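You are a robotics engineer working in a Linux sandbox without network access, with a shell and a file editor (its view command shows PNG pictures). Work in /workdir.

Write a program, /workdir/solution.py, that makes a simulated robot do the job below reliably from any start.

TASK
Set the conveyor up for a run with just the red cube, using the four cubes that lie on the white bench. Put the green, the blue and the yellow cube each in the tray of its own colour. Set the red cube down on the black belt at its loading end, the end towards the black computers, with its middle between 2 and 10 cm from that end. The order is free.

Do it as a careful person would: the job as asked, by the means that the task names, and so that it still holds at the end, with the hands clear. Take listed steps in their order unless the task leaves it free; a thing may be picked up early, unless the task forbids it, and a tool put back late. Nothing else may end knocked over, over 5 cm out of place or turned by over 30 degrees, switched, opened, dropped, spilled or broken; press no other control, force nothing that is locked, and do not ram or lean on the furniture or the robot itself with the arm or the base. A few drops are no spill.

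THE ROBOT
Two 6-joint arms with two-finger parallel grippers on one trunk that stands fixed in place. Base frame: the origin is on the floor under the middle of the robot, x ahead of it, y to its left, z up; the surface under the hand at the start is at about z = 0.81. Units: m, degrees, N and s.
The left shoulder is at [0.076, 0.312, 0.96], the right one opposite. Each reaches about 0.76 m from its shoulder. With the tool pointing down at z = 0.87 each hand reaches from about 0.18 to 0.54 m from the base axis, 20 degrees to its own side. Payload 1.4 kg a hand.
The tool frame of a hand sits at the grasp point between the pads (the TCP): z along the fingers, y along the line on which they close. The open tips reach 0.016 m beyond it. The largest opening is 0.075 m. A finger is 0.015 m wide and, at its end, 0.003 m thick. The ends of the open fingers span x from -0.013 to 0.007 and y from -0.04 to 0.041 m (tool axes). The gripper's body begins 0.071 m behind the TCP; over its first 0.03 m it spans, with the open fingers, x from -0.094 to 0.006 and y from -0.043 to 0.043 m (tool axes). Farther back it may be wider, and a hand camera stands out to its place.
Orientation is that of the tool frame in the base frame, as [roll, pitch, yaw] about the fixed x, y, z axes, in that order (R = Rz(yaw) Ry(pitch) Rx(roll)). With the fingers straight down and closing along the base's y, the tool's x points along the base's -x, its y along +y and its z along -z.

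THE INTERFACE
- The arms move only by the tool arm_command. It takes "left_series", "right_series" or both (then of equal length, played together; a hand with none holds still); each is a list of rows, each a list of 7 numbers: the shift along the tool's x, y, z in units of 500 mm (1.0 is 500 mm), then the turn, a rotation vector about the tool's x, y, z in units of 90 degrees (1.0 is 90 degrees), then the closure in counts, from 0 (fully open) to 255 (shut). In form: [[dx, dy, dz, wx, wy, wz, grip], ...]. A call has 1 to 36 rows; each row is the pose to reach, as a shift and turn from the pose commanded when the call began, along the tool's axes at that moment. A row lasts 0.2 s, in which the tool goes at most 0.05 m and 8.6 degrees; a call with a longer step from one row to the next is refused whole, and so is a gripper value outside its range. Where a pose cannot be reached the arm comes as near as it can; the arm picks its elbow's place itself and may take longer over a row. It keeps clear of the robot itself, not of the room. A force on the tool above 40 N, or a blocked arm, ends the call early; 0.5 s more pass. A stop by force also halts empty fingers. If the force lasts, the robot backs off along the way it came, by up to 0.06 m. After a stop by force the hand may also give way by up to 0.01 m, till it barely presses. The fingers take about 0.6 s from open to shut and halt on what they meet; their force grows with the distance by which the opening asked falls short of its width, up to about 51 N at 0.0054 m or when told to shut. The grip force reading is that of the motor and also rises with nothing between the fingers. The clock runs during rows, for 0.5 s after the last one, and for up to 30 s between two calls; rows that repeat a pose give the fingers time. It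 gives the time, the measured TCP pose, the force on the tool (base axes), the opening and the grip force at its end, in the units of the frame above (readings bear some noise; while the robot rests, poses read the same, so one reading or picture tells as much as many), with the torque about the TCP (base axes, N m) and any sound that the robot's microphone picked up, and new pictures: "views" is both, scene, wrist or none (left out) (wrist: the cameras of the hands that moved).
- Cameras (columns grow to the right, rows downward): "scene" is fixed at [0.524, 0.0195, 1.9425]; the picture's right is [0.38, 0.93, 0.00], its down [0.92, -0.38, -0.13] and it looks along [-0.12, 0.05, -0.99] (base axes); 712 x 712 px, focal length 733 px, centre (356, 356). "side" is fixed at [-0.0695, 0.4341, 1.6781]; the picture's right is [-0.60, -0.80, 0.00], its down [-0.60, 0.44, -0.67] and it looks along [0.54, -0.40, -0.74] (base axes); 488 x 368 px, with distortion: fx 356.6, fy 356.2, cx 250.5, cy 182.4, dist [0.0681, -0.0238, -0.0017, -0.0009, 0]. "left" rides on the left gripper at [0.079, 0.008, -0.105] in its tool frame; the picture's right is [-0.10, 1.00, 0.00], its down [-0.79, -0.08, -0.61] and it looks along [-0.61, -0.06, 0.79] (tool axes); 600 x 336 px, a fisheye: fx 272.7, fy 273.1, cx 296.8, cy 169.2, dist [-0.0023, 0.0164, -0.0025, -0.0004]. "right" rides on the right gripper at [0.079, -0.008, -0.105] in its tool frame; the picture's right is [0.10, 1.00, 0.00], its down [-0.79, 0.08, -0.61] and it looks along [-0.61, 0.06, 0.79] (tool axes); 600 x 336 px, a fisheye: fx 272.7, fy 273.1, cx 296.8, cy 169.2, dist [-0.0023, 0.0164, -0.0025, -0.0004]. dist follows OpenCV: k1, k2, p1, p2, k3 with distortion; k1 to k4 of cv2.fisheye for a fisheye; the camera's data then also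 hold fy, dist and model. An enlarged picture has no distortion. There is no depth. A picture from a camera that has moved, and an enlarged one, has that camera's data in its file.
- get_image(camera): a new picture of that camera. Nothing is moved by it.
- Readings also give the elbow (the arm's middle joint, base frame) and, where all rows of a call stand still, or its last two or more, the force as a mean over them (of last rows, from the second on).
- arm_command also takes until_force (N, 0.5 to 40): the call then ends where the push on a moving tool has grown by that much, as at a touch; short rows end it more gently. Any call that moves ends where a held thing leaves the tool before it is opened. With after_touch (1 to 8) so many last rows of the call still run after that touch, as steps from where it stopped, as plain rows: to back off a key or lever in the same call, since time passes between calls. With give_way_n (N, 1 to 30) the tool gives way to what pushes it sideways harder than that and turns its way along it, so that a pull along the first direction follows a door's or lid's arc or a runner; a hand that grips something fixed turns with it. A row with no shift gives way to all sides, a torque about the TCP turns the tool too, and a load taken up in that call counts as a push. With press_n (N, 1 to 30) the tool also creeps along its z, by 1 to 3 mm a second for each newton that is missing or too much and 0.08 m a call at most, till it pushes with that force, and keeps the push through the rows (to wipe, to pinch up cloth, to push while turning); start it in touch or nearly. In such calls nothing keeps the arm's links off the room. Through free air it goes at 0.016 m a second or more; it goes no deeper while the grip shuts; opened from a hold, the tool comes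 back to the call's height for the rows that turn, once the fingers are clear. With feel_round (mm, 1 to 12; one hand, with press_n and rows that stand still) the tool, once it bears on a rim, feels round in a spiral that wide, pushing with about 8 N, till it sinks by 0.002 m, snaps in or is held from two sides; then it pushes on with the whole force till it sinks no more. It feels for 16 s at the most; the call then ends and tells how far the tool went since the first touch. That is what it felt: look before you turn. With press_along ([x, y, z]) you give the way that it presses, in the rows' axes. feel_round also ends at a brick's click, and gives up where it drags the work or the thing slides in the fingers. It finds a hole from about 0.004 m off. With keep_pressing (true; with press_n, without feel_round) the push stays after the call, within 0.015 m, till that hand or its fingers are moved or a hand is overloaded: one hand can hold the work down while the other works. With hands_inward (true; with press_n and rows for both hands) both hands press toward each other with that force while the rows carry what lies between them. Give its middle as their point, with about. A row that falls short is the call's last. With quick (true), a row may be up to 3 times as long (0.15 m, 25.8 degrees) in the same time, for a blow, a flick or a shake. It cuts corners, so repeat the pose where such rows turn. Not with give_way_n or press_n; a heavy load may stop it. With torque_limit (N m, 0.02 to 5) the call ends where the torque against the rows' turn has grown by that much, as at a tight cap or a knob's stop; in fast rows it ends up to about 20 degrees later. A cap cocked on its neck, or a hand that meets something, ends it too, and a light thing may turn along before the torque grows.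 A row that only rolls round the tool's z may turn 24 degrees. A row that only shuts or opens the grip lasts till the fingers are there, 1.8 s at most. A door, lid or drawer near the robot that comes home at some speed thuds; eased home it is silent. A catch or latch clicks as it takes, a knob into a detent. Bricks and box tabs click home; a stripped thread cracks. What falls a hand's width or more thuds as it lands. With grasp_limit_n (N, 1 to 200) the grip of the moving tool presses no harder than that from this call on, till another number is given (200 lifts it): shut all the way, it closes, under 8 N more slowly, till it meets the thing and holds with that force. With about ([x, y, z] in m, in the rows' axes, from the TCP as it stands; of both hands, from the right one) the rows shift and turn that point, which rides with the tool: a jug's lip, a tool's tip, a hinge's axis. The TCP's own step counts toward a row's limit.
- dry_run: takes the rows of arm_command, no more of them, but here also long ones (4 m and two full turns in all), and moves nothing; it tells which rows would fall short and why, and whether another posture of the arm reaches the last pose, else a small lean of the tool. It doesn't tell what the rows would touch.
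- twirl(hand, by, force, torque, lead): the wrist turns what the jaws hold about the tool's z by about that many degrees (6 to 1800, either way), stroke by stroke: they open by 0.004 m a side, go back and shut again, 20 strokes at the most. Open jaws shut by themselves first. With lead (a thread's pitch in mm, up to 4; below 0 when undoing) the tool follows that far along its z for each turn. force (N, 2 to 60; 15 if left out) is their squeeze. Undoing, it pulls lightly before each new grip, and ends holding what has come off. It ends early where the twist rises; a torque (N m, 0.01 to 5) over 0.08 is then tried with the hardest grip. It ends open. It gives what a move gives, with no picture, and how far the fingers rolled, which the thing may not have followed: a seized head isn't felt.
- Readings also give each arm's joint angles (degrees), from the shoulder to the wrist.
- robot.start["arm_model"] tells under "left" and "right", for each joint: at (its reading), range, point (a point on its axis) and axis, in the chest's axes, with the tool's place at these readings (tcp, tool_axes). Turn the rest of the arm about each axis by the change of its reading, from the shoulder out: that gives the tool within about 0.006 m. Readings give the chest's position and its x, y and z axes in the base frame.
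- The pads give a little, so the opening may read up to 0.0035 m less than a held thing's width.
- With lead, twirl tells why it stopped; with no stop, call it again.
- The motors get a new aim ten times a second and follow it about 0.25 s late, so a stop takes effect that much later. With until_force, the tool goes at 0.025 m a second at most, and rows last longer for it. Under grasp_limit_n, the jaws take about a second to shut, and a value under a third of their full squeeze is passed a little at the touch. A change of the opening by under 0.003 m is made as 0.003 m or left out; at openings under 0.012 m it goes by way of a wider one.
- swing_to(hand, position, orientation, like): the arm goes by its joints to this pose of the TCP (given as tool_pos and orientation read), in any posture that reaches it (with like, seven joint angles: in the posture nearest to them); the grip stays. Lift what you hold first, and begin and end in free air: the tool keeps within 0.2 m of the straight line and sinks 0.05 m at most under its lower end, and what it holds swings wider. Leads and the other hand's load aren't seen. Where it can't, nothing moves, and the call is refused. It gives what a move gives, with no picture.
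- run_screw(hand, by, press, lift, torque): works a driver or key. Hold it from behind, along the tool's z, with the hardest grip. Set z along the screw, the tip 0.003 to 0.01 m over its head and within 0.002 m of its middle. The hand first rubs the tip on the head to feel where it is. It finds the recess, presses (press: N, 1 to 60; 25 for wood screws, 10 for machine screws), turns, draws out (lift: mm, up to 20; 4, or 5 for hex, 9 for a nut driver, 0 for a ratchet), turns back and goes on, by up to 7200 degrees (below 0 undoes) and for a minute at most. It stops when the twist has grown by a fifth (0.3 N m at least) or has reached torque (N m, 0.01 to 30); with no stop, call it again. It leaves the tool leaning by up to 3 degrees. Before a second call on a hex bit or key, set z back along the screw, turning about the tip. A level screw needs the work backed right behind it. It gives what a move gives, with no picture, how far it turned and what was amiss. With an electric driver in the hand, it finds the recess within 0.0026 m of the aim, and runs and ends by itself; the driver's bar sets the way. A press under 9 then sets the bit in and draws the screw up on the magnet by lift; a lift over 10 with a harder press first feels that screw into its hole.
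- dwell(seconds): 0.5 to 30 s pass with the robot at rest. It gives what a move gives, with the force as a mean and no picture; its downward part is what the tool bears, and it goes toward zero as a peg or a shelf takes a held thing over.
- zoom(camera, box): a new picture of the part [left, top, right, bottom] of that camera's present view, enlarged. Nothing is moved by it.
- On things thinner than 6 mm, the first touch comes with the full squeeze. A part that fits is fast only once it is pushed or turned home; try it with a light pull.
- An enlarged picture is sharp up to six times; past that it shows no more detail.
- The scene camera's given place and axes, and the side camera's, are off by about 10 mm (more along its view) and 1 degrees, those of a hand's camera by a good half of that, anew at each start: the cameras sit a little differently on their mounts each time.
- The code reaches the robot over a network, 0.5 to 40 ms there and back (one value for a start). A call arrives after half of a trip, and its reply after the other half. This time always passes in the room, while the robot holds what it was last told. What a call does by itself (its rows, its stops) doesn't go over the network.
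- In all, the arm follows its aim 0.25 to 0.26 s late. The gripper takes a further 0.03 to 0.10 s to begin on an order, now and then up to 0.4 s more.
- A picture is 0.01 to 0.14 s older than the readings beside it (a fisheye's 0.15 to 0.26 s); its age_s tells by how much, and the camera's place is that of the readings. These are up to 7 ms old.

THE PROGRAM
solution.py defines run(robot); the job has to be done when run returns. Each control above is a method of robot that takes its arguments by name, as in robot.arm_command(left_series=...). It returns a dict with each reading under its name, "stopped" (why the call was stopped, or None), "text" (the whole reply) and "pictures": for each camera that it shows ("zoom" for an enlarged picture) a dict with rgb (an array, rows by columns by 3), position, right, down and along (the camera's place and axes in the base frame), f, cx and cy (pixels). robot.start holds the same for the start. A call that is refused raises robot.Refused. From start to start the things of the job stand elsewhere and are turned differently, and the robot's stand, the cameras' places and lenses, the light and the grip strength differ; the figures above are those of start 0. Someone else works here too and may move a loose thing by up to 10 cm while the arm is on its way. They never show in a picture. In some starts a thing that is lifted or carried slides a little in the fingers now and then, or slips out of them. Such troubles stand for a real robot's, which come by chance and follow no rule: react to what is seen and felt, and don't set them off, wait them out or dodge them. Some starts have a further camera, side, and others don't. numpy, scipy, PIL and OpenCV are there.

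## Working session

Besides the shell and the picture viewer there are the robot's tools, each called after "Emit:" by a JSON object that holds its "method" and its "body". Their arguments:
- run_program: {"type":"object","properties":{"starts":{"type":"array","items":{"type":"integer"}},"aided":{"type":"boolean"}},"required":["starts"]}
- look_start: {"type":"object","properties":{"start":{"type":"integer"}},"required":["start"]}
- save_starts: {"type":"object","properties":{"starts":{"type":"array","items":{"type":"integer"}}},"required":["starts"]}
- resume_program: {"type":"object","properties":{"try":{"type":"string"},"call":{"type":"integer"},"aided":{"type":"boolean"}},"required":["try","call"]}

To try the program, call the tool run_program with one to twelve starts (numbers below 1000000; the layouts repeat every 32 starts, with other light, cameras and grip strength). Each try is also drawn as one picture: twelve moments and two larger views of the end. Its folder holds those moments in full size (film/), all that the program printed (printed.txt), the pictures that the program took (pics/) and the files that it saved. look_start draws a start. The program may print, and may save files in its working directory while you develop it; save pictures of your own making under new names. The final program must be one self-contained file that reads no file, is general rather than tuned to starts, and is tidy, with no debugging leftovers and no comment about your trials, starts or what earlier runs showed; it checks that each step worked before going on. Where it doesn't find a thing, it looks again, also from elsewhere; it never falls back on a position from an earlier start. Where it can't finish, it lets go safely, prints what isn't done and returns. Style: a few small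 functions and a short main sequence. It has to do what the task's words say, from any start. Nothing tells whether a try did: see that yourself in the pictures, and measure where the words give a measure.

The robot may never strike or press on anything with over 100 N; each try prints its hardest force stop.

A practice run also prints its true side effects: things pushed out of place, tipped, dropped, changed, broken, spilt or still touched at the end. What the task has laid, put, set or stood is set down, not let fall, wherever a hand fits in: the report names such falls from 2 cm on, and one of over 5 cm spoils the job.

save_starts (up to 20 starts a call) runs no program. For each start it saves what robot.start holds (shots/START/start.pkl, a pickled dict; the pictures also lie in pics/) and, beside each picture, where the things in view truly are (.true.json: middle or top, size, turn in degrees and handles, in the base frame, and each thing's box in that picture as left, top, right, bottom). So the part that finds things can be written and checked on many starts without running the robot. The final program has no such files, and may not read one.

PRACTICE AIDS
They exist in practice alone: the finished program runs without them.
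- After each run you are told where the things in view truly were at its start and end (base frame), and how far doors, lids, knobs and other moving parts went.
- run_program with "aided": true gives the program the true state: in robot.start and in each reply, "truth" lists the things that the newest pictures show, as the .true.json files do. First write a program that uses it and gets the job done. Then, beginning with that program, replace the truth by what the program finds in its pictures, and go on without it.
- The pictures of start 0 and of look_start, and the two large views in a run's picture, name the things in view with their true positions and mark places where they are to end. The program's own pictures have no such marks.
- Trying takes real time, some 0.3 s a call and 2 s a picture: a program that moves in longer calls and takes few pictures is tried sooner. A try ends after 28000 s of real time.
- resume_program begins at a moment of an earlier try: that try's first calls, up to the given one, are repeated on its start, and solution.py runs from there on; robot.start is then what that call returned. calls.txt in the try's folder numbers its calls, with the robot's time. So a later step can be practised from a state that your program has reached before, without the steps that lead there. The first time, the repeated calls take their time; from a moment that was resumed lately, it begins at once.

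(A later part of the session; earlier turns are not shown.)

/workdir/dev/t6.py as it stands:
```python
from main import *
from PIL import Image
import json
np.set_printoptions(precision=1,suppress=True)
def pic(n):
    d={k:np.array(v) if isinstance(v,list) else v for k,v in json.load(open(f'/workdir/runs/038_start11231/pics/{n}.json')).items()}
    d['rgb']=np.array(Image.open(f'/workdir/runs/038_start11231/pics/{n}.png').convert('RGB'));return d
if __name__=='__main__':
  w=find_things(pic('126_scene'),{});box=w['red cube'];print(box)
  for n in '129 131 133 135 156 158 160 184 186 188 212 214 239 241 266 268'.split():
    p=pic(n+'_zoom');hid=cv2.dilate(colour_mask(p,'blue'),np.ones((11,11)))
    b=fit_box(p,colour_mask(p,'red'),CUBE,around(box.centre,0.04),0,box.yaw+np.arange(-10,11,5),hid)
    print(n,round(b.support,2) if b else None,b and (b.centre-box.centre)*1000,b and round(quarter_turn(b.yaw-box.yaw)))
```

```bash
cd /workdir; cmp solution.py dev/main.py && echo same; wc -l solution.py; sed -n 1,430p solution.py
```

```text
same
831 solution.py
"""Sort the green, blue and yellow cube into their trays and set the red cube on the belt's loading end.

The scene camera maps the bench. Each hand's camera, calibrated on its own fingertips, steers the
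grasp and ties the map to the arm. After every cube, and after every surprise, the bench is mapped anew.
"""
import itertools
from collections import namedtuple

import cv2
import numpy as np
from scipy.ndimage import binary_fill_holes, grey_opening, map_coordinates
from scipy.spatial.transform import Rotation

# The workplace (m).
BENCH, BELT = 0.900, 0.955  # heights
BELT_WIDTH, ROLLER_RADIUS, TRAY_WALL = 0.104, 0.022, 0.003
BELT_SPOT = (-0.011, 0.072)  # for the red cube: across the belt from its middle, along it from its very end
CUBE = np.array([0.025, 0.025, 0.025])
CUBE_TOP = CUBE * [1, 1, 0]  # all that stands out of a cube in the tray of its colour
TRAY = np.array([0.095, 0.095, 0.032])
WORK_AREA = ([0.28, -0.42], [0.85, 0.56])
COLOURS = {"red": (2, 20, 0.30), "yellow": (50, 12, 0.30),  # hue, its spread, least saturation
           "green": (125, 35, 0.20), "blue": (212, 22, 0.25)}

# The hands (m).
SIDES = {"left": 1, "right": -1}
FULL_OPENING, OPENING = 0.075, 0.044
GRASP_DEPTH, GRASP_LIFT = 0.0085, 0.003  # a held cube's middle lies this far beyond the TCP, and lower by this
TRAVEL = 0.07  # how high a cube is carried over the surface that it leaves or goes to
LAST_LOOK = 0.035  # how high over its grasp the hand takes its last look at a cube
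CAMERA = np.array([0.079, 0.0, -0.105])  # in the tool frame
AMPLE, SCANT = 0.020, 0.006  # margins of a pose: more is no better, less is avoided
SPARE = 0.007  # reach to keep in hand: a nearly straight arm jerks and reads false forces
UP = np.array([0.0, 0.0, 1.0])
ROUNDS = 18  # of mapping and moving a cube; the last two only clear the hands away and look

# Parts of a hand camera's view (pixels).
FINGERTIP_VIEW, CUBE_VIEW, WIDE_VIEW = [180, 30, 420, 230], [190, 0, 410, 220], [110, 0, 490, 336]

Box = namedtuple("Box", "centre yaw size support", defaults=[1.0])
Pose = namedtuple("Pose", "margin heading pitch point")  # a way to hold a cube whose middle is at point
Move = namedtuple("Move", "margin colour side pick to_goal")


class Setback(Exception):
    """A step did not work out; the bench has to be looked at again."""


# ---------------------------------------------------------------- pictures

def project(pic, points):
    d = points - pic["position"]
    depth = np.maximum(d @ pic["along"], 1e-3)
    return np.stack([pic["cx"] + pic["f"] * (d @ pic["right"]) / depth,
                     pic["cy"] + pic["f"] * (d @ pic["down"]) / depth], -1) - 0.5


def on_plane(pic, point, z):
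    """Where the line of sight to a point meets the height z."""
    ray = point - pic["position"]
    return pic["position"] + ray * (z - pic["position"][2]) / ray[2]


def sample(image, pixels, outside=0.0):
    return map_coordinates(image, [pixels[..., 1], pixels[..., 0]], order=1, cval=outside)


def grid(low, high, z, step=0.004):
    x, y = np.meshgrid(*(np.arange(a, b, step) for a, b in zip(low, high)), indexing="ij")
    return np.stack([x, y, np.full(x.shape, z)], -1)


def around(point, radius):
    return grid(point[:2] - radius, point[:2] + radius, point[2]).reshape(-1, 3)


def balanced(pic):
    """The picture with the bench's white as 1."""
    rgb = cv2.GaussianBlur(pic["rgb"].astype(np.float32), (0, 0), 0.6)
    grey = rgb.min(2)
    return rgb / np.median(rgb[grey >= np.percentile(grey, 85)], axis=0).clip(1)


def cleaned(mask):
    return cv2.morphologyEx(mask.astype(np.uint8), cv2.MORPH_OPEN, np.ones((3, 3)))


def colour_mask(pic, colour):
    hue, sat, val = cv2.split(cv2.cvtColor(balanced(pic), cv2.COLOR_RGB2HSV))
    middle, spread, least = COLOURS[colour]
    vivid = (sat * val > 0.15) | (sat > least) & (sat * val > 0.06)
    return cleaned(vivid & (abs((hue - middle + 180) % 360 - 180) < spread))


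def tray_mask(pic, colour):
    """A colour with the holes filled that a label or a stray cube makes in it."""
    return np.uint8(binary_fill_holes(colour_mask(pic, colour)))


def cube_mask(pic, colour, tray):
    """A colour without the tray of that colour. A cube in it is lighter than the tray and than the floor around it."""
    mask = colour_mask(pic, colour)
    if tray:
        corners = tray.centre + list(itertools.product((-0.5, 0.5), repeat=3)) * (TRAY + 0.002) @ turn_z(tray.yaw).T
        cover = cv2.fillConvexPoly(np.zeros_like(mask), cv2.convexHull(np.int32(project(pic, corners).round())), 1)
        if (cover & mask).any():
            light = np.median(balanced(pic), axis=2)
            span = int(0.7 * CUBE[0] * pic["f"] / np.linalg.norm(tray.centre - pic["position"])) * 2 + 1
            floor = grey_opening(np.where(cv2.erode(mask, np.ones((5, 5))), light, 1) * cover, span)
            mask[(cover > 0) & (light < 1.3 * floor.clip(np.median(light[cover & mask > 0])))] = 0
    return cleaned(mask)


def edge_distance(mask):
    inside, outside = (cv2.distanceTransform(m, cv2.DIST_L2, 5) for m in (mask, 1 - mask))
    return cv2.GaussianBlur(np.where(mask, 0.5 - inside, outside - 0.5).astype(np.float32), (0, 0), 0.8)


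def unit_box_edges():
    """Five points on each edge of a unit box, and the normals of the two faces that meet there."""
    points, faces = [], []
    for (a, b), i, j in itertools.product(itertools.combinations(np.eye(3), 2), (-1, 1), (-1, 1)):
        points.append([(i * a + j * b + t * np.cross(a, b)) / 2 for t in np.linspace(-0.8, 0.8, 5)])
        faces.append([i * a, j * b])
    return np.array(points), np.array(faces)


EDGE_POINTS, EDGE_FACES = unit_box_edges()


def outline(pic, size, poses):
    """Pixels along the outline of boxes, with their shares of it. A pose: x, y, z (mm), yaw, two tilts."""
    tilt = Rotation.from_rotvec(poses[:, [4, 5, 3]] * [1, 1, 0], degrees=True)
    axes = (tilt * Rotation.from_euler("z", poses[:, 3:4], degrees=True)).as_matrix()
    centres = poses[:, :3] / 1000
    eye = np.einsum("nk,nkj->nj", pic["position"] - centres, axes)
    facing = np.einsum("nk,efk->nef", eye, EDGE_FACES) > abs(EDGE_FACES) @ size / 2
    pixels = project(pic, centres[:, None, None] + (EDGE_POINTS * size) @ axes.transpose(0, 2, 1)[:, None])
    length = np.linalg.norm(pixels[:, :, 0] - pixels[:, :, -1], axis=-1)
    share = np.repeat((facing[..., 0] != facing[..., 1]) * length, 5, axis=1)
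    return pixels.reshape(len(poses), -1, 2), share / share.sum(1, keepdims=True).clip(1e-9)


def fit_box(pic, mask, size, centres, least_support, yaws=range(0, 90, 10), hidden=None):
    """The box near one of the centres whose outline, where it is not hidden, follows the mask's best, or None."""
    probes = centres[:, None] + size / 4 * [[0, 0, 0], [1, 0, 0], [-1, 0, 0], [0, 1, 0], [0, -1, 0]]
    centres = centres[sample(mask, project(pic, probes)).sum(1) >= 2]
    if not len(centres):
        return None
    pixel = 1000 * np.linalg.norm(centres.mean(0) - pic["position"]) / pic["f"]
    field = edge_distance(mask) * pixel
    fine = max(0.6, 1.2 * pixel) + 8 * (size[0] - CUBE[0])
    prior = np.array([0, 0, 1 / 25, 0, 1 / 4, 1 / 4]) ** 2

    def gaps(poses):
        pixels, share = outline(pic, size, poses)
        return sample(field, pixels, 1e3), share if hidden is None else share * (sample(hidden, pixels) == 0)

    def seed(yaw):
        poses = np.column_stack([centres * 1000, np.tile([yaw, 0, 0], (len(centres), 1))])
        gap, share = gaps(poses)
        cost = (np.minimum(abs(gap) - 6, 0) * share).sum(1)
        return cost.min(), poses[cost.argmin()]

    def refine(start):
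        pose = start
        for tolerance in np.geomspace(5, fine, 14):
            gap, share = gaps(pose + 0.1 * np.vstack([np.zeros(6), np.eye(6)]))
            slope = (gap[1:] - gap[0]) / 0.1
            pull = slope * share[0] / (1 + (gap[0] / tolerance) ** 2) ** 2 * 30 / fine ** 2
            pose = pose - np.linalg.solve(pull @ slope.T + np.diag(prior + 0.01),
                                          pull @ gap[0] + prior * (pose - start))
        gap, share = gaps(pose[None])
        return Box(pose[:3] / 1000, pose[3] % 90, size, (share / (1 + (gap / (1.5 * fine)) ** 4)).sum())

    seeds = sorted(map(seed, yaws), key=lambda s: s[0])[:4]
    best = max((refine(pose) for _, pose in seeds), key=lambda box: box.support)
    return best if best.support >= least_support else None


def find_belt(pic):
    """The belt's end on the robot's right, where the computers stand: dark between bright rails."""
    step, light = 0.002, balanced(pic).mean(2).clip(0, 0.7)
    across, along = np.meshgrid(np.arange(-30, 31) * step, np.arange(-5, 90) * step, indexing="ij")
    belt = (abs(across) < BELT_WIDTH / 2) & (along > 0)
    rails = (abs(across) > BELT_WIDTH / 2) & (along > 0.06)
    end = (abs(across) < BELT_WIDTH / 2) * (abs(along) < 0.011) * -np.sign(along)
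    kernels = np.float32([rails / rails.sum() - belt / belt.sum(), 2 * end / abs(end).sum()])
    found = []
    for yaw in range(-12, 13):
        points = grid([0.45, -0.45], [1.0, 0.45], BELT, step) @ turn_z(yaw).T
        view = sample(light, project(pic, points), 0.3)
        body, edge = (cv2.matchTemplate(view, k, cv2.TM_CCORR).clip(0) for k in kernels)
        score = np.sqrt(body * edge) * (cv2.matchTemplate(view, np.float32(belt / belt.sum()), cv2.TM_CCORR) < 0.35)
        i, j = np.unravel_index(score.argmax(), score.shape)
        found.append(Box(points[i + 30, j + 5], yaw, None, score.max()))
    best = max(found, key=lambda box: box.support)
    _, behind, above = local(best, pic["position"])
    overhang = ROLLER_RADIUS * ((np.hypot(behind, above) - behind) / above - 1)  # of the roller's outline, seen aslant
    return best._replace(centre=best.centre + turn_z(best.yaw) @ [0, overhang, 0]) if best.support > 0.27 else None


def find_fingertip(pic, guess):
    """The pixel of the dark, colourless finger's point near the guessed pixel, or None."""
    rgb = balanced(pic)
    dark = (rgb.max(2) < 0.58) & (np.ptp(rgb, axis=2) < 0.05 + 0.15 * rgb.max(2))
    reach = int(0.13 * pic["f"])
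    left, top = np.maximum(guess - reach, 0).astype(int)
    window = dark[top:top + int(2.4 * reach), left:left + 2 * reach]
    count, labels, stats, _ = cv2.connectedComponentsWithStats(cleaned(window))
    if count < 2:
        return None
    rows, columns = np.nonzero(labels == 1 + stats[1:, cv2.CC_STAT_AREA].argmax())
    pointed = np.count_nonzero(rows < rows.min() + 0.2 * reach) < 0.06 * reach ** 2
    if rows.min() == 0 or not pointed:
        return None
    return np.array([left + columns[rows <= rows.min() + 1].mean(), top + rows.min() - 0.5])


# ---------------------------------------------------------------- the map

def turn_z(degrees):
    return Rotation.from_euler("z", degrees, degrees=True).as_matrix()


def local(box, points):
    return (points - box.centre) @ turn_z(box.yaw)


def quarter_turn(angle):
    """The same turn of a square, between -45 and 45 degrees."""
    return (angle + 45) % 90 - 45


def within(box, points, margin=0.0):
    return (abs(local(box, points)[..., :2]) < box.size[:2] / 2 + margin).all(-1)


def in_the_way(box, eye, point):
    return (box.centre - point) @ (eye - point) > 0 and within(box, np.linspace(eye, point), 0.02).any()


def conveyor_parts(belt):
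    """The conveyor's body and the guides that stand above its belt."""
    def part(start, width, top):
        middle = belt.centre + turn_z(belt.yaw) @ [0, (start + 0.66) / 2, 0]
        return Box(np.r_[middle[:2], (BENCH + top) / 2], belt.yaw, np.array([width, 0.66 - start, top - BENCH]))
    return {"conveyor": part(0, 0.15, BELT), "guides": part(0.155, 0.15, BELT + 0.027)}


def resting_places(colour, world):
    """Where the middle of a cube may be, each time with the size of what shows of it there."""
    bench, belt, floor = (grid(*WORK_AREA, z + CUBE[2] / 2).reshape(-1, 3) for z in (BENCH, BELT, BENCH + TRAY_WALL))
    if "belt" in world:
        bench = bench[~within(world["conveyor"], bench) & (local(world["belt"], bench)[:, 0] < BELT_WIDTH / 2)]
        if colour == "red":
            yield belt[within(world["conveyor"], belt)], CUBE
    if colour + " tray" in world:
        yield floor[within(world[colour + " tray"], floor, -CUBE[0] / 2)], CUBE_TOP
    yield bench, CUBE


def find_cube(pic, colour, world):
    mask, found = cube_mask(pic, colour, world.get(colour + " tray")), []
    for centres, size in resting_places(colour, world):
        above = (CUBE - size) / 2
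        box = fit_box(pic, mask, size, centres + above, 0.8)
        if box:
            found.append(box._replace(centre=on_plane(pic, box.centre, centres[0, 2] + above[2]) - above, size=CUBE))
    return max(found, key=lambda box: box.support, default=None)


def find_things(pic, known):
    """All that the picture shows, by name. Known things only help to tell cubes from their surroundings."""
    things = {}
    belt = known.get("belt") or find_belt(pic)
    if belt:
        things.update(conveyor_parts(belt), belt=belt)
    for colour in ("green", "blue", "yellow"):
        centres = grid(*WORK_AREA, BENCH + TRAY[2] / 2).reshape(-1, 3)
        tray = fit_box(pic, tray_mask(pic, colour), TRAY, centres, 0.68)
        if tray:
            things[colour + " tray"] = tray._replace(centre=on_plane(pic, tray.centre, centres[0, 2]))
    for colour in COLOURS:
        cube = find_cube(pic, colour, {**known, **things})
        if cube:
            things[colour + " cube"] = cube
    return things


def scene_picture(robot):
    return robot.get_image(camera="scene")["pictures"]["scene"]


def has_changed(before, after, belt):
    """True if a colour has appeared in front of the conveyor, be it only a corner of a thing beside the arm."""
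    bench = grid(*WORK_AREA, BENCH).reshape(-1, 3)
    fresh = sum(cleaned(colour_mask(after, c) > cv2.dilate(colour_mask(before, c), np.ones((9, 9)))) for c in COLOURS)
    return sample(fresh, project(after, bench[local(belt, bench)[:, 0] < -0.08])).sum() > 20


def update_map(robot, world, held):
    """Take in what the scene camera sees past the arm. True if something has been moved."""
    seen = find_things(scene_picture(robot), world)
    moved = {name: box for name, box in seen.items() if name != held and name in world
             and np.linalg.norm(box.centre - world[name].centre) > 0.015}
    world.update(moved)
    for name in moved:
        print(f"the {name} has been moved")
    return bool(moved)


def obstacles(world, colour):
    return {name: box for name, box in world.items() if name not in ("belt", colour + " cube")}


def tray_around(world, point):
    """The name of the tray that holds the point, or None."""
    return next((name for name, box in world.items() if "tray" in name and within(box, point)), None)


def goal_of(colour):
    return "belt" if colour == "red" else colour + " tray"


def in_view(world, colour):
    return {"belt", colour + " cube", goal_of(colour)} <= world.keys()


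def at_goal(world, colour):
    if not in_view(world, colour):
        return False
    cube, goal = world[colour + " cube"], world[goal_of(colour)]
    if colour != "red":
        return within(goal, cube.centre, -CUBE[0] / 3)
    across, along, _ = local(goal, cube.centre)
    return cube.centre[2] > BELT and 0.047 < along < 0.097 and abs(across) < 0.036


# ---------------------------------------------------------------- planning

def tool_axes(heading, pitch):
    """Tool frames that close level, with the fingers pitched down from the level heading."""
    a, p = np.broadcast_arrays(np.radians(heading), np.radians(pitch))
    z = np.stack([np.cos(a) * np.cos(p), np.sin(a) * np.cos(p), -np.sin(p)], -1)
    y = np.stack([-np.sin(a), np.cos(a), 0 * a], -1)
    return np.stack([np.cross(y, z), y, z], -1)


def grasp_point(middle, axes):
    return middle - GRASP_DEPTH * axes[..., 2] + GRASP_LIFT * UP


def arm_base(side):
    return np.array([0.06, 0.3 * SIDES[side], 0.96])


def bearing(side, point):
    d = point[..., :2] - arm_base(side)[:2]
    return np.degrees(np.arctan2(d[..., 1], d[..., 0]))


def wrist_from_base(side, axes, tcp):
    return tcp - 0.1663 * axes[..., 2] - 0.044 * axes[..., 0] - arm_base(side)


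def raised(side, axes, tcp, height):
    """A pose lifted by the shoulder alone. With the other joints at rest the hand keeps to its path."""
    out = wrist_from_base(side, axes, tcp) * [1, 1, 0]
    out /= np.linalg.norm(out)
    lever = tcp - arm_base(side) - 0.02 * out
    turn = Rotation.from_rotvec(np.cross(out, UP) * height / (lever @ out)).as_matrix()
    return turn @ axes, tcp - lever + turn @ lever


def spare_reach(side, axes, tcp):
    """How much farther the elbow could stretch; -1 where the wrist cannot bend to the pose."""
    upper, fore = 0.264, 0.2522
    wrist = wrist_from_base(side, axes, tcp)
    radius = np.hypot(wrist[..., 0], wrist[..., 1])
    link = np.arctan2((axes[..., :2, 2] * wrist[..., :2]).sum(-1) / radius, axes[..., 2, 2]) % (2 * np.pi)
    out, up = radius - 0.02 - 0.074 * np.sin(link), wrist[..., 2] - 0.074 * np.cos(link)
    span = np.hypot(out, up)
    forearm = np.arctan2(out, up) + np.arccos(((span ** 2 + fore ** 2 - upper ** 2) / (2 * span * fore)).clip(-1, 1))
    wrist_bend = np.degrees(link - forearm) - 13.8
    return np.where((abs(wrist_bend) < 84) & (span > 0.16), upper + fore - span, -1.0)


def hand_points(side):
    """Points on the fingers and body, on the fingertips' way as they close, and on the camera (tool frame)."""
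    z = np.linspace(0.016, -0.072, 12)
    back = np.interp(-z, [-0.016, 0.04, 0.07], [-0.009, -0.046, -0.094])
    thick = np.interp(-z, [-0.016, 0.04, 0.058], [0.003, 0.013, 0.025])
    fingers = [[x, s * (OPENING / 2 + t), level] for level, b, t in zip(z, back, thick)
               for x in (0.006, b / 2, b) for s in (-1, 1)]
    body = list(itertools.product((0.006, -0.094), (-0.043, 0, 0.043), (-0.075, -0.1)))
    sweep = list(itertools.product((-0.007, 0.005), np.linspace(-0.5, 0.5, 19) * OPENING, (0, 0.014)))
    corners = np.array(list(itertools.product((-0.012, 0, 0.012), repeat=3)))
    camera = corners @ [[0.79, 0, 0.61], [0, 1, 0], [-0.61, 0, 0.79]] + [0.087, 0.008 * SIDES[side], -0.118]
    stalk = [[x, 0, -0.11] for x in (0.02, 0.04, 0.06)]
    return np.array(fingers + body), np.array(sweep), np.vstack([camera, stalk])


def distance(name, box, points):
    """From points to a thing that stands on the bench; trays are hollow."""
    d = local(box, points)
    q = abs(d[..., :2]) - box.size[:2] / 2
    level = np.linalg.norm(q.clip(0), axis=-1) + q.max(-1).clip(None, 0)
    if "tray" in name:
        level = abs(level + TRAY_WALL / 2) - TRAY_WALL / 2
    above = d[..., 2] - box.size[2] / 2
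    return np.hypot(level.clip(0), above.clip(0)) + np.maximum(level, above).clip(None, 0)


def rate_poses(arm, world, colour, points, headings, pitches):
    """Every reachable combination, with its margin: the least of its clearances and its spare reach."""
    i, heading, pitch = (v.ravel() for v in np.meshgrid(np.arange(len(points)), headings, pitches))
    point, axes = points[i], tool_axes(heading, pitch)
    tcp = grasp_point(point, axes)
    spare = spare_reach(arm.side, axes, tcp + arm.shift)
    askew = abs((heading - bearing(arm.side, point) + 180) % 360 - 180)
    keep = (spare > SPARE) & (askew < 75)
    point, axes, tcp, heading, pitch, spare, askew = (v[keep] for v in (point, axes, tcp, heading, pitch, spare, askew))
    fingers, sweep, camera = (tcp[:, None] + p @ axes.transpose(0, 2, 1) for p in hand_points(arm.side))
    margin = np.minimum(1.2 * spare, camera[..., 2].min(1) - BENCH)
    for name, box in obstacles(world, colour).items():
        margin = np.minimum(margin, distance(name, box, camera).min(1))
        if box.centre[2] + box.size[2] / 2 > points[0, 2] - CUBE[2] / 2 + 0.005:
            margin = np.minimum(margin, distance(name, box, fingers).min(1) + 0.003)
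            margin[distance(name, box, sweep).min(1) < 0] = -1
```

```bash
cd /workdir; sed -n 430,860p solution.py
```

```text
            margin[distance(name, box, sweep).min(1) < 0] = -1
    margin = margin.clip(None, AMPLE) - 2e-5 * askew
    for failed in arm.failed:
        margin -= 0.005 * ((np.linalg.norm(point - failed.point, axis=1) < 0.012)
                           & (abs(heading - failed.heading) < 20) & (abs(pitch - failed.pitch) < 12))
    return [Pose(*values) for values in zip(margin, heading, pitch, point)]


def out_of_sight(world, colour, poses):
    """For each pose, whether something hides the cube's middle from the hand's camera at the last look."""
    middle = world[colour + " cube"].centre
    axes = tool_axes([p.heading for p in poses], [p.pitch for p in poses])
    lines = np.linspace(grasp_point(middle, axes) + axes @ CAMERA + LAST_LOOK * UP, middle, 30)
    return np.any([(abs(local(box, lines)) < box.size / 2).all(-1) & ~within(box, middle)
                   for box in obstacles(world, colour).values()], axis=(0, 1))


def pick_poses(arm, world, colour):
    cube = world[colour + " cube"]
    headings = [cube.yaw + face + twist for face in (-180, -90, 0, 90) for twist in (-8, 0, 8)]
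    poses = rate_poses(arm, world, colour, cube.centre[None], headings, np.arange(10, 86, 2))
    poses = [p._replace(margin=p.margin - 4e-4 * abs(quarter_turn(p.heading - cube.yaw))) for p in poses]
    return [p._replace(margin=min(p.margin, p.margin / 10)) if blind else p
            for p, blind in zip(poses, out_of_sight(world, colour, poses))]


def goal_poses(arm, world, colour):
    if colour != "red":
        point = np.r_[world[colour + " tray"].centre[:2], BENCH + TRAY_WALL + CUBE[2] / 2]
        if any(distance(name, box, point) < CUBE[0] for name, box in obstacles(world, colour).items()):
            return []
        return rate_poses(arm, world, colour, point[None], np.arange(-100, 101, 5), np.arange(30, 86, 2))
    belt = world["belt"]
    spots = np.r_[BELT_SPOT, CUBE[2] / 2 + 0.003] + 0.007 * np.array([*itertools.product((-2, -1, 0), (-1, 0, 1), [0])])
    poses = rate_poses(arm, world, colour, belt.centre + spots @ turn_z(belt.yaw).T,
                       np.arange(-60, 61, 4), np.arange(10, 50))
    return [p._replace(margin=p.margin - 0.2 * np.linalg.norm(local(belt, p.point)[:2] - BELT_SPOT)) for p in poses]


def with_tilt(place, pick):
    """A placing's margin, less a toll for tilting the cube against how it was picked up."""
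    tilt = abs(place.pitch - pick.pitch)
    return place.margin - 1e-4 * tilt - (tilt > 32)


def best_per_pitch(poses):
    return list({p.pitch: p for p in sorted(poses, key=lambda p: p.margin)}.values())


def direct_move(arm, world, colour, goals):
    moves = [Move(-1, colour, arm.side, None, True)]
    for pick, place in itertools.product(best_per_pitch(pick_poses(arm, world, colour)), goals):
        tight, easy = sorted((pick.margin, with_tilt(place, pick)))
        moves.append(Move(0.8 * tight + 0.2 * easy + 1e-5 * pick.pitch, colour, arm.side, pick, True))
    return max(moves, key=lambda m: m.margin)


def bench_poses(arm, world, colour, pitch):
    """Ways to set a cube down on the free bench in front of the conveyor."""
    spots = grid([-0.26, -0.06], [-0.13, 0.34], BENCH + CUBE[2] / 2 - BELT, 0.04).reshape(-1, 3)
    spots = world["belt"].centre + spots @ turn_z(world["belt"].yaw).T
    for box in obstacles(world, colour).values():
        spots = spots[~within(box, spots, 0.03)]
    return rate_poses(arm, world, colour, spots, np.arange(-60, 61, 20), [pitch]) if len(spots) else []


def relay_pose(arm, arms, world, colour, pitch):
    """The place on the bench from which the cube can best be taken on to its goal, or None."""
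    goals = {a: best_per_pitch(goal_poses(a, world, colour)) for a in arms.values()}
    rated = []
    for pose in bench_poses(arm, world, colour, pitch):
        if pose.margin > SCANT:
            after = {**world, colour + " cube": Box(pose.point, pose.heading % 90, CUBE)}
            onward = max(direct_move(a, after, colour, goals[a]).margin if goals[a] else -1 for a in goals)
            rated.append(pose._replace(margin=min(pose.margin, onward) + 0.01 * pose.margin))
    return max(rated, key=lambda p: p.margin, default=None)


def plan(arms, world, colours):
    """The move with the widest margin: straight to a goal if that will do, else to a handier place first."""
    options = list(itertools.product(colours, arms.values()))
    moves = [direct_move(arm, world, c, best_per_pitch(goal_poses(arm, world, c))) for c, arm in options]
    if max(m.margin for m in moves) < SCANT:
        for colour, arm in options:
            pick = max(pick_poses(arm, world, colour), key=lambda p: p.margin + 1e-5 * p.pitch, default=None)
            place = pick and relay_pose(arm, arms, world, colour, pick.pitch)
            if place:
                moves.append(Move(min(pick.margin, place.margin) - SCANT / 2, colour, arm.side, pick, False))
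    best = max(moves, key=lambda m: m.margin)
    return best if best.margin > -0.008 else None


# ---------------------------------------------------------------- an arm

class Arm:
    def __init__(self, robot, side):
        self.robot, self.side, self.reading = robot, side, robot.start
        self.opening = FULL_OPENING
        self.shift = np.zeros(3)  # from the map to where this arm has to be sent
        self.mount = np.zeros(3)  # the error of the camera's place, in the tool frame
        self.calibrated = False
        self.failed = []  # poses that did not work

    @property
    def tcp(self):
        return np.array(self.reading[self.side + "_tool_pos"])

    @property
    def axes(self):
        return Rotation.from_euler("xyz", self.reading[self.side + "_orientation"], degrees=True).as_matrix()

    @property
    def reach(self):
        return np.linalg.norm(self.tcp - arm_base(self.side))

    @property
    def width(self):
        return self.reading[self.side + "_width"]

    @property
    def holding(self):
        return self.opening == 0 and self.width > 0.018

    def play(self, steps, **options):
        held, grip = self.holding, 255 * (1 - self.opening / FULL_OPENING)
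        rows = [[*map(float, step), grip] for step in steps]
        self.reading = self.robot.arm_command(**{self.side + "_series": rows}, **options)
        if held and not self.holding:
            raise Setback("the cube slipped out of the fingers")
        if self.reading["stopped"]:
            raise Setback(f"the {self.side} arm was stopped: {self.reading['stopped']}")

    def move(self, axes, tcp, stride):
        """One smooth move. It starts from the measured pose, so repeating it takes out the arm's lag."""
        shift = self.axes.T @ (tcp - self.tcp)
        turn = Rotation.from_matrix(self.axes.T @ axes).as_rotvec(degrees=True)
        count = min(35, int(max(np.linalg.norm(shift) / stride, np.linalg.norm(turn) / 5)) + 3)
        shares = (1 - np.cos(np.linspace(0, np.pi, count + 1)[1:])) / 2
        self.play([np.r_[shift / 0.5, turn / 90] * s for s in [*shares, 1]])

    def go(self, heading, pitch, tcp, height=0.0, tolerance=0.01, stride=0.02):
        """Go to that height over a pose, with the fingers lifted towards level as far as the reach demands."""
        axes = tool_axes(heading, pitch - np.arange(0, 12, 0.5))
        axes = axes[np.argmax(spare_reach(self.side, axes, tcp).clip(None, SPARE))]
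        axes, tcp = raised(self.side, axes, tcp, height)
        for _ in range(4):
            self.move(axes, tcp, stride)
            if np.linalg.norm(tcp - self.tcp) < tolerance:
                break

    def rise(self, level, stride=0.01):
        """Go up until the TCP is at that level."""
        for _ in range(3):
            if self.tcp[2] < level - 0.01:
                self.move(*raised(self.side, self.axes, self.tcp, level - self.tcp[2]), stride)

    def set_opening(self, opening):
        self.opening = opening
        self.play([np.zeros(6)] * 3)

    def press_down(self):
        """Creep down until what the hand holds bears lightly on something."""
        self.play([np.zeros(6)] * 22, press_n=2, press_along=[float(v) for v in -self.axes[2]])

    def release(self):
        """Take the press off, open, and lift away briskly, before the soft arm can sink."""
        slack = 0.02 * self.reach
        self.play([np.r_[self.axes[2] * slack / 0.5, 0, 0, 0]] * 2)
        self.set_opening(OPENING)
        self.rise(self.tcp[2] + TRAVEL + 0.01, stride=0.04)

    def park(self):
        """Get out of the scene camera's way. What is still held is first set down on the spot."""
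        if self.holding:
            self.press_down()
            self.press_down()
            self.release()
        self.rise(BENCH + TRAVEL + 0.03)
        self.opening = FULL_OPENING
        self.go(60 * SIDES[self.side], 70, np.array([0.2, 0.55 * SIDES[self.side], 1.03]), tolerance=0.03, stride=0.03)

    def picture(self, box):
        pic = self.robot.zoom(camera=self.side, box=box)["pictures"]["zoom"]
        return {**pic, "position": pic["position"] + self.axes @ self.mount}

    def locate(self, pic, name, world, radius):
        """A thing as this hand's camera sees it, within the radius of where the map has it, or None."""
        box, (colour, kind) = world[name], name.split()
        expected, eye = box.centre + self.shift, pic["position"] - self.shift
        mask = tray_mask(pic, colour) if kind == "tray" else colour_mask(pic, colour)
        hidden = np.zeros_like(mask)
        for other, sort in itertools.product(set(COLOURS) - {colour}, ("cube", "tray")):
            if f"{other} {sort}" in world and in_the_way(world[f"{other} {sort}"], eye, box.centre):
                hidden |= cv2.dilate(colour_mask(pic, other), np.ones((11, 11)))
        least = 0.4 if hidden.any() and kind == "cube" else 0.55
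        seen = fit_box(pic, mask, box.size, around(expected, radius), least, box.yaw + np.arange(-10, 11, 5), hidden)
        if seen and np.linalg.norm(seen.centre - expected) < radius:
            return seen if abs(quarter_turn(seen.yaw - box.yaw)) < 12 else None
        return None

    def lookouts(self):
        """Take one pose after another from which the camera looks down on the bench."""
        for swing, radius in ((6, 0.40), (-8, 0.43), (20, 0.40), (0, 0.46), (-22, 0.40)):
            heading = bearing(self.side, np.mean(WORK_AREA, axis=0)) + swing * SIDES[self.side]
            tcp = arm_base(self.side) + turn_z(heading) @ [radius, 0, 0.05]
            self.go(heading, 74, tcp, tolerance=0.02, stride=0.03)
            yield


def fingertip_error(arm, pic):
    """The shift of the camera (tool frame) that puts both fingertips where they are seen, or None."""
    half = arm.width / 2 + 0.0012
    tips = arm.tcp + np.array([[0.0065, -half, 0.0145], [0.0065, half, 0.0145]]) @ arm.axes.T
    pixels = [find_fingertip(pic, guess) for guess in project(pic, tips)]
    if any(p is None for p in pixels):
        return None
    rays = [pic["along"] + ((u + 0.5 - pic["cx"]) * pic["right"] + (v + 0.5 - pic["cy"]) * pic["down"]) / pic["f"]
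            for u, v in pixels]
    across = [np.eye(3) - np.outer(r, r) / (r @ r) for r in rays]
    error = np.linalg.solve(sum(across), sum(a @ (t - pic["position"]) for a, t in zip(across, tips)))
    miss = np.linalg.norm(across[0] @ (tips[0] - pic["position"] - error))
    return arm.axes.T @ error if miss < 0.0015 and np.linalg.norm(error) < 0.025 else None


def calibrate(arm, world):
    """Look down on the bench: find the fingertips against it, then the shift from the map to the arm."""
    shifts = []
    for _ in arm.lookouts():
        error = fingertip_error(arm, arm.picture(FINGERTIP_VIEW))
        if error is None:
            continue
        arm.mount = arm.mount + error
        pic = arm.picture(WIDE_VIEW)
        seen = {n: arm.locate(pic, n, world, 0.08) for n in world if "cube" in n or "tray" in n}
        shifts += [box.centre - world[n].centre for n, box in seen.items() if box and box.support > 0.85]
        if len(shifts) >= 3:
            break
    if shifts:
        arm.shift, arm.calibrated = np.median(shifts, axis=0), True
    arm.park()


def map_bench(robot, arms):
    """The map and the scene picture that it stands on; what that misses is looked for with the hands' cameras."""
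    for arm in arms.values():
        arm.park()
    scene = scene_picture(robot)
    world = find_things(scene, {})
    for arm in arms.values():
        if all(in_view(world, colour) for colour in COLOURS):
            break
        for _ in arm.lookouts():
            pic = arm.picture(WIDE_VIEW)
            world = {**find_things({**pic, "position": pic["position"] - arm.shift}, world), **world}
        arm.park()
        scene = scene_picture(robot)
        world.update(find_things(scene, world))
    return world, scene


# ---------------------------------------------------------------- picking and placing

def tcp_for(arm, pose):
    return grasp_point(pose.point + arm.shift, tool_axes(pose.heading, pose.pitch))


def go_over(arm, pose, height, back=0.0, **options):
    arm.go(pose.heading, pose.pitch, tcp_for(arm, pose) + turn_z(pose.heading) @ [-back, 0, 0], height, **options)


def aim_at_cube(arm, world, colour):
    """Correct the arm's shift by where its camera sees the cube. True if little was left to correct."""
    tray = tray_around(world, world[colour + " cube"].centre)  # its walls would hide the cube: go by the tray
    name, view = (tray, WIDE_VIEW) if tray else (colour + " cube", CUBE_VIEW)
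    seen, before = arm.locate(arm.picture(view), name, world, 0.027), arm.shift
    if seen is None:
        return False
    arm.shift = seen.centre - world[name].centre
    return np.linalg.norm(arm.shift - before) < 0.01


def pick(arm, world, scene, colour, pose):
    name = colour + " cube"
    arm.opening = OPENING
    go_over(arm, pose, TRAVEL, back=0.03)
    if has_changed(scene, scene_picture(arm.robot), world["belt"]):
        raise Setback("the bench has changed")
    aim_at_cube(arm, world, colour)
    for _ in range(4):
        go_over(arm, pose, LAST_LOOK, tolerance=0.008, stride=0.008)
        if aim_at_cube(arm, world, colour):
            break
    else:
        arm.calibrated = False
        raise Setback(f"the {name} is not seen where the map has it")
    go_over(arm, pose, 0.022, tolerance=0.005, stride=0.004)
    go_over(arm, pose, 0, tolerance=0.003, stride=0.004)
    if np.linalg.norm(tcp_for(arm, pose) - arm.tcp) > 0.008:
        raise Setback(f"the hand did not get to the {name}")
    arm.set_opening(0)
    if not CUBE[0] - 0.004 < arm.width < CUBE[0] + 0.0003:
        arm.set_opening(OPENING)
        raise Setback(f"the fingers did not close on the {name} alone")
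    arm.rise(arm.tcp[2] + TRAVEL)


def aim_at_tray(arm, world, name, pose):
    """Look for the tray under the hand, if need be from farther back. False if it has been moved."""
    seen = arm.locate(arm.picture(WIDE_VIEW), name, world, 0.125)
    if seen is None:
        go_over(arm, pose, 0.1, back=0.1)
        seen = arm.locate(arm.picture(WIDE_VIEW), name, world, 0.125)
        if seen is None:
            raise Setback(f"the {name} is not seen near where the map has it")
        go_over(arm, pose, TRAVEL)
    step = (seen.centre - arm.shift - world[name].centre) * [1, 1, 0]
    if np.linalg.norm(step) < 0.025:
        arm.shift = arm.shift + step
        return True
    print(f"the {name} has been moved")
    world[name] = seen._replace(centre=world[name].centre + step)
    return False


def line_up(arm, world, colour, pose):
    """Bring the held cube just over the pose. False if the map has changed on the way."""
    tray = tray_around(world, pose.point)
    arm.rise(tcp_for(arm, pose)[2] + TRAVEL)
    go_over(arm, pose, TRAVEL, back=0.035)
    if update_map(arm.robot, world, held=colour + " cube") or tray and not aim_at_tray(arm, world, tray, pose):
        return False
    go_over(arm, pose, 0.045, tolerance=0.008, stride=0.008)
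    return not tray or aim_at_tray(arm, world, tray, pose)


def touch_down(arm, pose):
    """Lower the cube till it bears on something. True if that is at the right height."""
    drift = 0.004  # the soft arm creeps ahead as it presses
    go_over(arm, pose, 0.033, back=drift, tolerance=0.005, stride=0.004)
    go_over(arm, pose, 0.012, back=drift, tolerance=np.inf, stride=0.004)
    arm.press_down()
    return abs(arm.tcp[2] - tcp_for(arm, pose)[2]) < 0.04 * arm.reach


def place(arm, world, colour, choose):
    """Carry the held cube to the pose that choose() gives on the current map, and set it down."""
    for _ in range(5):
        pose = choose()
        if pose is None:
            break
        if not line_up(arm, world, colour, pose):
            continue
        if touch_down(arm, pose):
            arm.release()
            return
        arm.failed.append(pose)
    raise Setback(f"the {colour} cube could not be set down there")


def carry_out(move, arms, world, scene):
    """Pick a cube and place it. Should that fail with the cube in the hand, put it back on the bench."""
    arm, colour = arms[move.side], move.colour

    def goal():
        return max(goal_poses(arm, world, colour), key=lambda p: with_tilt(p, move.pick), default=None)

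    def relay():
        return relay_pose(arm, arms, world, colour, move.pick.pitch)

    def aside():
        return max(bench_poses(arm, world, colour, move.pick.pitch), key=lambda p: p.margin, default=move.pick)

    try:
        pick(arm, world, scene, colour, move.pick)
        place(arm, world, colour, goal if move.to_goal else relay)
    except Setback as setback:
        print(setback)
        arm.failed.append(move.pick)
        if arm.holding:
            place(arm, world, colour, aside)


def run(robot):
    arms, world = {side: Arm(robot, side) for side in SIDES}, {}
    for rounds_left in range(ROUNDS, 0, -1):
        try:
            world, scene = map_bench(robot, arms)
            todo = [c for c in COLOURS if in_view(world, c) and not at_goal(world, c)]
            if not todo or rounds_left <= 2:
                break
            for arm in arms.values():
                if not arm.calibrated:
                    calibrate(arm, world)
            move = plan(arms, world, todo)
            if not move:
                break
            carry_out(move, arms, world, scene)
        except (Setback, robot.Refused) as setback:
            print(setback)
    for colour in COLOURS:
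        if not at_goal(world, colour):
            print(f"NOT DONE: the {colour} cube is not seen at its goal, the {goal_of(colour)}")
```

```bash
cd /workdir/dev; ls; echo; cat t7.py; echo ------; cat t_plan.py; echo -----; cat t_plan2.py; echo -----; cat t_plan3.py; echo ----; cat mk.sh; ls ../runs | tail -30
```

```text
all.pkl
base.py
col.py
drop.py
exp.py
exp1.py
kin.py
m0.png
m12.png
m18.png
m24.png
m30.png
m6.png
main.py
main_v1.py
main_v2.py
main_v3.py
main_v4.py
main_v5.py
main_v6.py
main_v7.py
mk.sh
mkd.sh
mont.py
plan0.py
plan_after.txt
plan_after0.txt
plan_before.txt
show.py
step.pkl
summ.py
t2.py
t5.py
t6.py
t7.py
t_all.py
t_belt.py
t_belt0.py
t_by.py
t_diff.py
t_empty.py
t_fit.py
t_fit2.py
t_force.py
t_fric.py
t_in.py
t_light.py
t_light2.py
t_light3.py
t_light4.py
t_low.py
t_one.py
t_plan.py
t_plan2.py
t_plan3.py
t_relook.py
t_sat.py
t_scene.py
t_step.py
t_tips.py
t_wrist.py
v.png
view.py
vis.py
w.png
wrap.py

from t6 import *
from t_plan import arms,sim,tworld
np.set_printoptions(precision=3,suppress=True)
w=find_things(pic('093_scene'),{});t=tworld(31)
print({k:(v.centre,(v.centre-t[k].centre)[:2]) for k,v in w.items() if k in('green cube','green tray','red cube','blue tray')})
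off=t['green cube'].centre-w['green cube'].centre
for z in (-0.01,-0.02):
  for a in arms.values():a.shift=off+[0,0,z]
  m=plan(arms,w,['red','green']);print(z,m.colour,m.side,m.to_goal,round(m.margin*1000,1),round(m.pick.margin*1000,1),round(m.pick.heading),m.pick.pitch)
  for c in ('green','red'):
   for a in arms.values():
    P=pick_poses(a,w,c)
    print('  ',c,a.side,[(int(p.heading),int(p.pitch),round(float(p.margin)*1000,1),bool(out_of_sight(w,c,[p])[0])) for p in sorted(best_per_pitch(P),key=lambda p:-p.margin)[:3]],'goal',round(max((p.margin for p in goal_poses(a,w,c)),default=-1)*1000,1))
------
from main import *
from mont import load,truth
import time,sys
class A:
    def __init__(s,side):s.side=side;s.shift=np.zeros(3);s.failed=[]
arms={s:A(s) for s in SIDES}
def tworld(s):
    t=truth(s);w={}
    for n,v in t.items():
        if 'cube' in n or 'tray' in n:
            size=CUBE if 'cube' in n else TRAY
            w[n]=Box(np.r_[v['centre'][:2],BENCH+size[2]/2],v['yaw']%90,size)
    b=Box(np.array(t['belt loading end']['top'])+turn_z(-2)@[-0.002,-0.082,0],-2,None)
    w.update(conveyor_parts(b),belt=b);return w
def sim(w):
    todo=list(COLOURS);o=''
    for k in range(8):
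        if not todo:break
        m=plan(arms,w,todo)
        if not m:o+=' STUCK '+str(todo);break
        a=arms[m.side]
        p=max(goal_poses(a,w,m.colour),key=lambda p:with_tilt(p,m.pick)) if m.to_goal else relay_pose(a,arms,w,m.colour,m.pick.pitch)
        o+=f" {m.colour[0]}{m.side[0]}{'' if m.to_goal else '*'}({m.pick.pitch}:{m.pick.margin*1000:.0f} {p.pitch}:{p.margin*1000:.0f})"
        if m.to_goal:todo.remove(m.colour);del w[m.colour+' cube']
        else:w[m.colour+' cube']=Box(p.point,p.heading%90,CUBE)
    return o
if __name__=='__main__':
    for s in range(32):
        t0=time.time();print(s,sim(tworld(s)),f'{time.time()-t0:.1f}s')
-----
from t_plan import *
import re
from multiprocessing import Pool
def one(a):
    s,sh=a
    for x in arms.values():x.shift=np.array(sh)
    return sim(tworld(s))
if __name__=='__main__':
  for sh in ([0,0,0],[0,0,0.02],[0.008,0,0.022]):
    R=Pool(4).map(one,[(s,sh) for s in range(32)])
    m=[min(int(v) for v in re.findall(r':(-?\d+)',r)) for r in R]
    print(sh,sorted(m))
    for s,r in enumerate(R):
        if m[s]<7 or '*' in r or 'STUCK' in r:print('  ',s,r)
-----
from t_plan import *
import re,pickle
from multiprocessing import Pool
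def moved(seed):
    rng=np.random.default_rng(seed);s=seed%32;w=tworld(s)
    rad=lambda b:np.hypot(*b.size[:2])/2
    while True:
        n=rng.choice([k for k in w if ('tray' if seed%4 else 'cube') in k]);a=rng.uniform(0,6.283)
        b=w[n]._replace(centre=w[n].centre+rng.uniform(0.05,0.1)*np.array([np.cos(a),np.sin(a),0]))
        off=w['belt'].centre[0]-0.75
        if b.centre[0]<0.40+off or b.centre[1]<w['belt'].centre[1]-0.14 or distance('',w['conveyor'],b.centre)<rad(b)+0.003:continue
        if all(np.linalg.norm((o.centre-b.centre)[:2])>rad(o)+rad(b)+0.003 for k,o in w.items() if k!=n and ('tray' in k or 'cube' in k)):break
    w[n]=b;return s,n,b,w
def one(seed):
    s,n,b,w=moved(seed)
    for x in arms.values():x.shift=np.array([0.003,0,0.012 if x.side=='right' else 0])
    return seed,n,b.centre[:2].round(3),sim(w)
if __name__=='__main__':
    R=Pool(2).map(one,range(320),4)
    m=[min(int(v) for v in re.findall(r':(-?\d+)',r[3])) for r in R]
    print(np.percentile(m,[0,2,5,10,25,50]),'relays',sum('*' in r[3] for r in R))
    for k,r in zip(m,R):
        if k<4 or 'STUCK' in r[3]:print(*r)
----
cat /workdir/dev/main.py /workdir/dev/wrap.py > /workdir/solution.py
031_start245
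032_start2058
033_start2016
034_start2030
035_start128019
035_start12806
035_start16008
035_start320022
035_start32009
035_start3201
035_start640025
035_start64016
035_start6404
035_start960026
035_start96017
035_start9605
036_start12806
037_start12806
038_start112024
038_start11231
038_start160003
038_start224002
038_start256021
038_start288011
038_start480010
038_start48006
038_start4829
038_start800000
038_start80018
038_start8030
```

```bash
cd /workdir/dev; timeout 500 python t7.py; cat ../runs/038_start11231/printed.txt; cat wrap.py
```

```text
{'green tray': (array([ 0.564, -0.115,  0.916]), array([-0.02 ,  0.006])), 'blue tray': (array([0.451, 0.058, 0.916]), array([0.018, 0.047])), 'red cube': (array([ 0.52 , -0.026,  0.912]), array([-0.02 ,  0.005])), 'green cube': (array([0.57 , 0.037, 0.912]), array([-0.021,  0.006]))}
-0.01 red left True 12.1 10.5 -89 40
   green left [(-3, 52, 18.6, False), (-11, 54, 16.0, False), (-3, 50, 13.8, False)] goal 10.6
   green right [(78, 36, 3.0, False), (4, 46, -1.5, False), (-3, 38, -1.9, True)] goal 16.6
   red left [(-89, 40, 10.5, False), (-89, 38, 8.5, False), (-89, 42, 8.0, False)] goal 18.5
   red right [(82, 54, 11.6, False), (82, 52, 10.5, False), (82, 56, 9.6, False)] goal 3.4
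-0.02 red left True 13.1 11.8 -89 42
   green left [(-3, 52, 18.6, False), (-3, 54, 16.6, False), (-3, 50, 13.8, False)] goal 10.6
   green right [(78, 36, 3.0, False), (4, 46, -1.5, False), (-3, 38, -1.9, True)] goal 16.6
   red left [(-89, 42, 11.8, False), (-89, 40, 10.5, False), (-89, 38, 8.5, False)] goal 18.6
   red right [(82, 56, 12.8, False), (82, 54, 11.6, False), (82, 52, 10.5, False)] goal 6.1
the bench has changed
the green cube is not seen where the map has it


# ---- development wrapper
import pickle as _pickle, time as _time, traceback as _tb, sys as _sys
_LOG = []
_F = None


def dbg(*a):
    global _F
    if _F is None:
        _F = open("dbg.txt", "w")
    with np.printoptions(precision=4, suppress=True, linewidth=200):
        print(*a, file=_F, flush=True)


class _Proxy:
    def __init__(s, robot):
        s._r = robot
        s.start = robot.start
        s.Refused = robot.Refused
        s.n = 0

    def __getattr__(s, name):
        f = getattr(s._r, name)

        def call(**kw):
            r = f(**kw)
            s.n += 1
            fr = _sys._getframe(1)
            st = []
            while fr and fr.f_code.co_name != "run":
                st.append(fr.f_code.co_name); fr = fr.f_back
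            where = "/".join(x for x in reversed(st) if x not in ("play", "move", "go", "_real_run", "carry_out"))
            _LOG.append((s.n, name, where, kw, r))
            side = "left" if "left_series" in kw else "right" if "right_series" in kw else None
            if side:
                snd = [l for l in r["text"].splitlines() if "sound" in l or "heard" in l]
                dbg(s.n, r["time_s"], side[0], where, len(kw[side + "_series"]), r[side + "_tool_pos"], r[side + "_orientation"], "F", r[side + "_wrist_force"], "w", r[side + "_width"], r["stopped"] or "", *snd)
            else:
                dbg(s.n, name, where, kw)
            return r
        return call


def _trace(name, fmt):
    f = globals()[name]

    def g(*a, **k):
        t = _time.process_time()
        r = f(*a, **k)
        with np.printoptions(precision=4, suppress=True, linewidth=200):
            dbg("   >", name, f"{_time.process_time()-t:.1f}s", fmt(r, *a))
        return r
    globals()[name] = g


def _b(b):
    return None if b is None else f"{np.round(b.centre, 4)} {b.yaw:.0f} s{b.support:.2f}"


_trace("find_things", lambda r, *a: "; ".join(f"{n} {_b(b)}" for n, b in r.items() if n not in ("conveyor", "guides")))
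_trace("plan", lambda r, *a: r)
_trace("fingertip_error", lambda r, *a: r)
_trace("calibrate", lambda r, arm, *a: (arm.calibrated, arm.shift, arm.mount))
_trace("touch_down", lambda r, arm, pose, *a: (r, pose, "off", arm.tcp - tcp_for(arm, pose)))
_loc = Arm.locate


def _locate(s, pic, name, world, radius):
    r = _loc(s, pic, name, world, radius)
    dbg("   > locate", name, _b(r), None if r is None else r.centre - world[name].centre)
    return r


Arm.locate = _locate
_real_run = run
_print = print


def print(*a, **k):
    _print(*a, **k)
    if "file" not in k:
        dbg("!!!", *a)


def run(robot):
    try:
        _real_run(_Proxy(robot))
    except Exception:
        _tb.print_exc(file=_sys.stdout)
    _pickle.dump(_LOG, open("log.pkl", "wb"))
```

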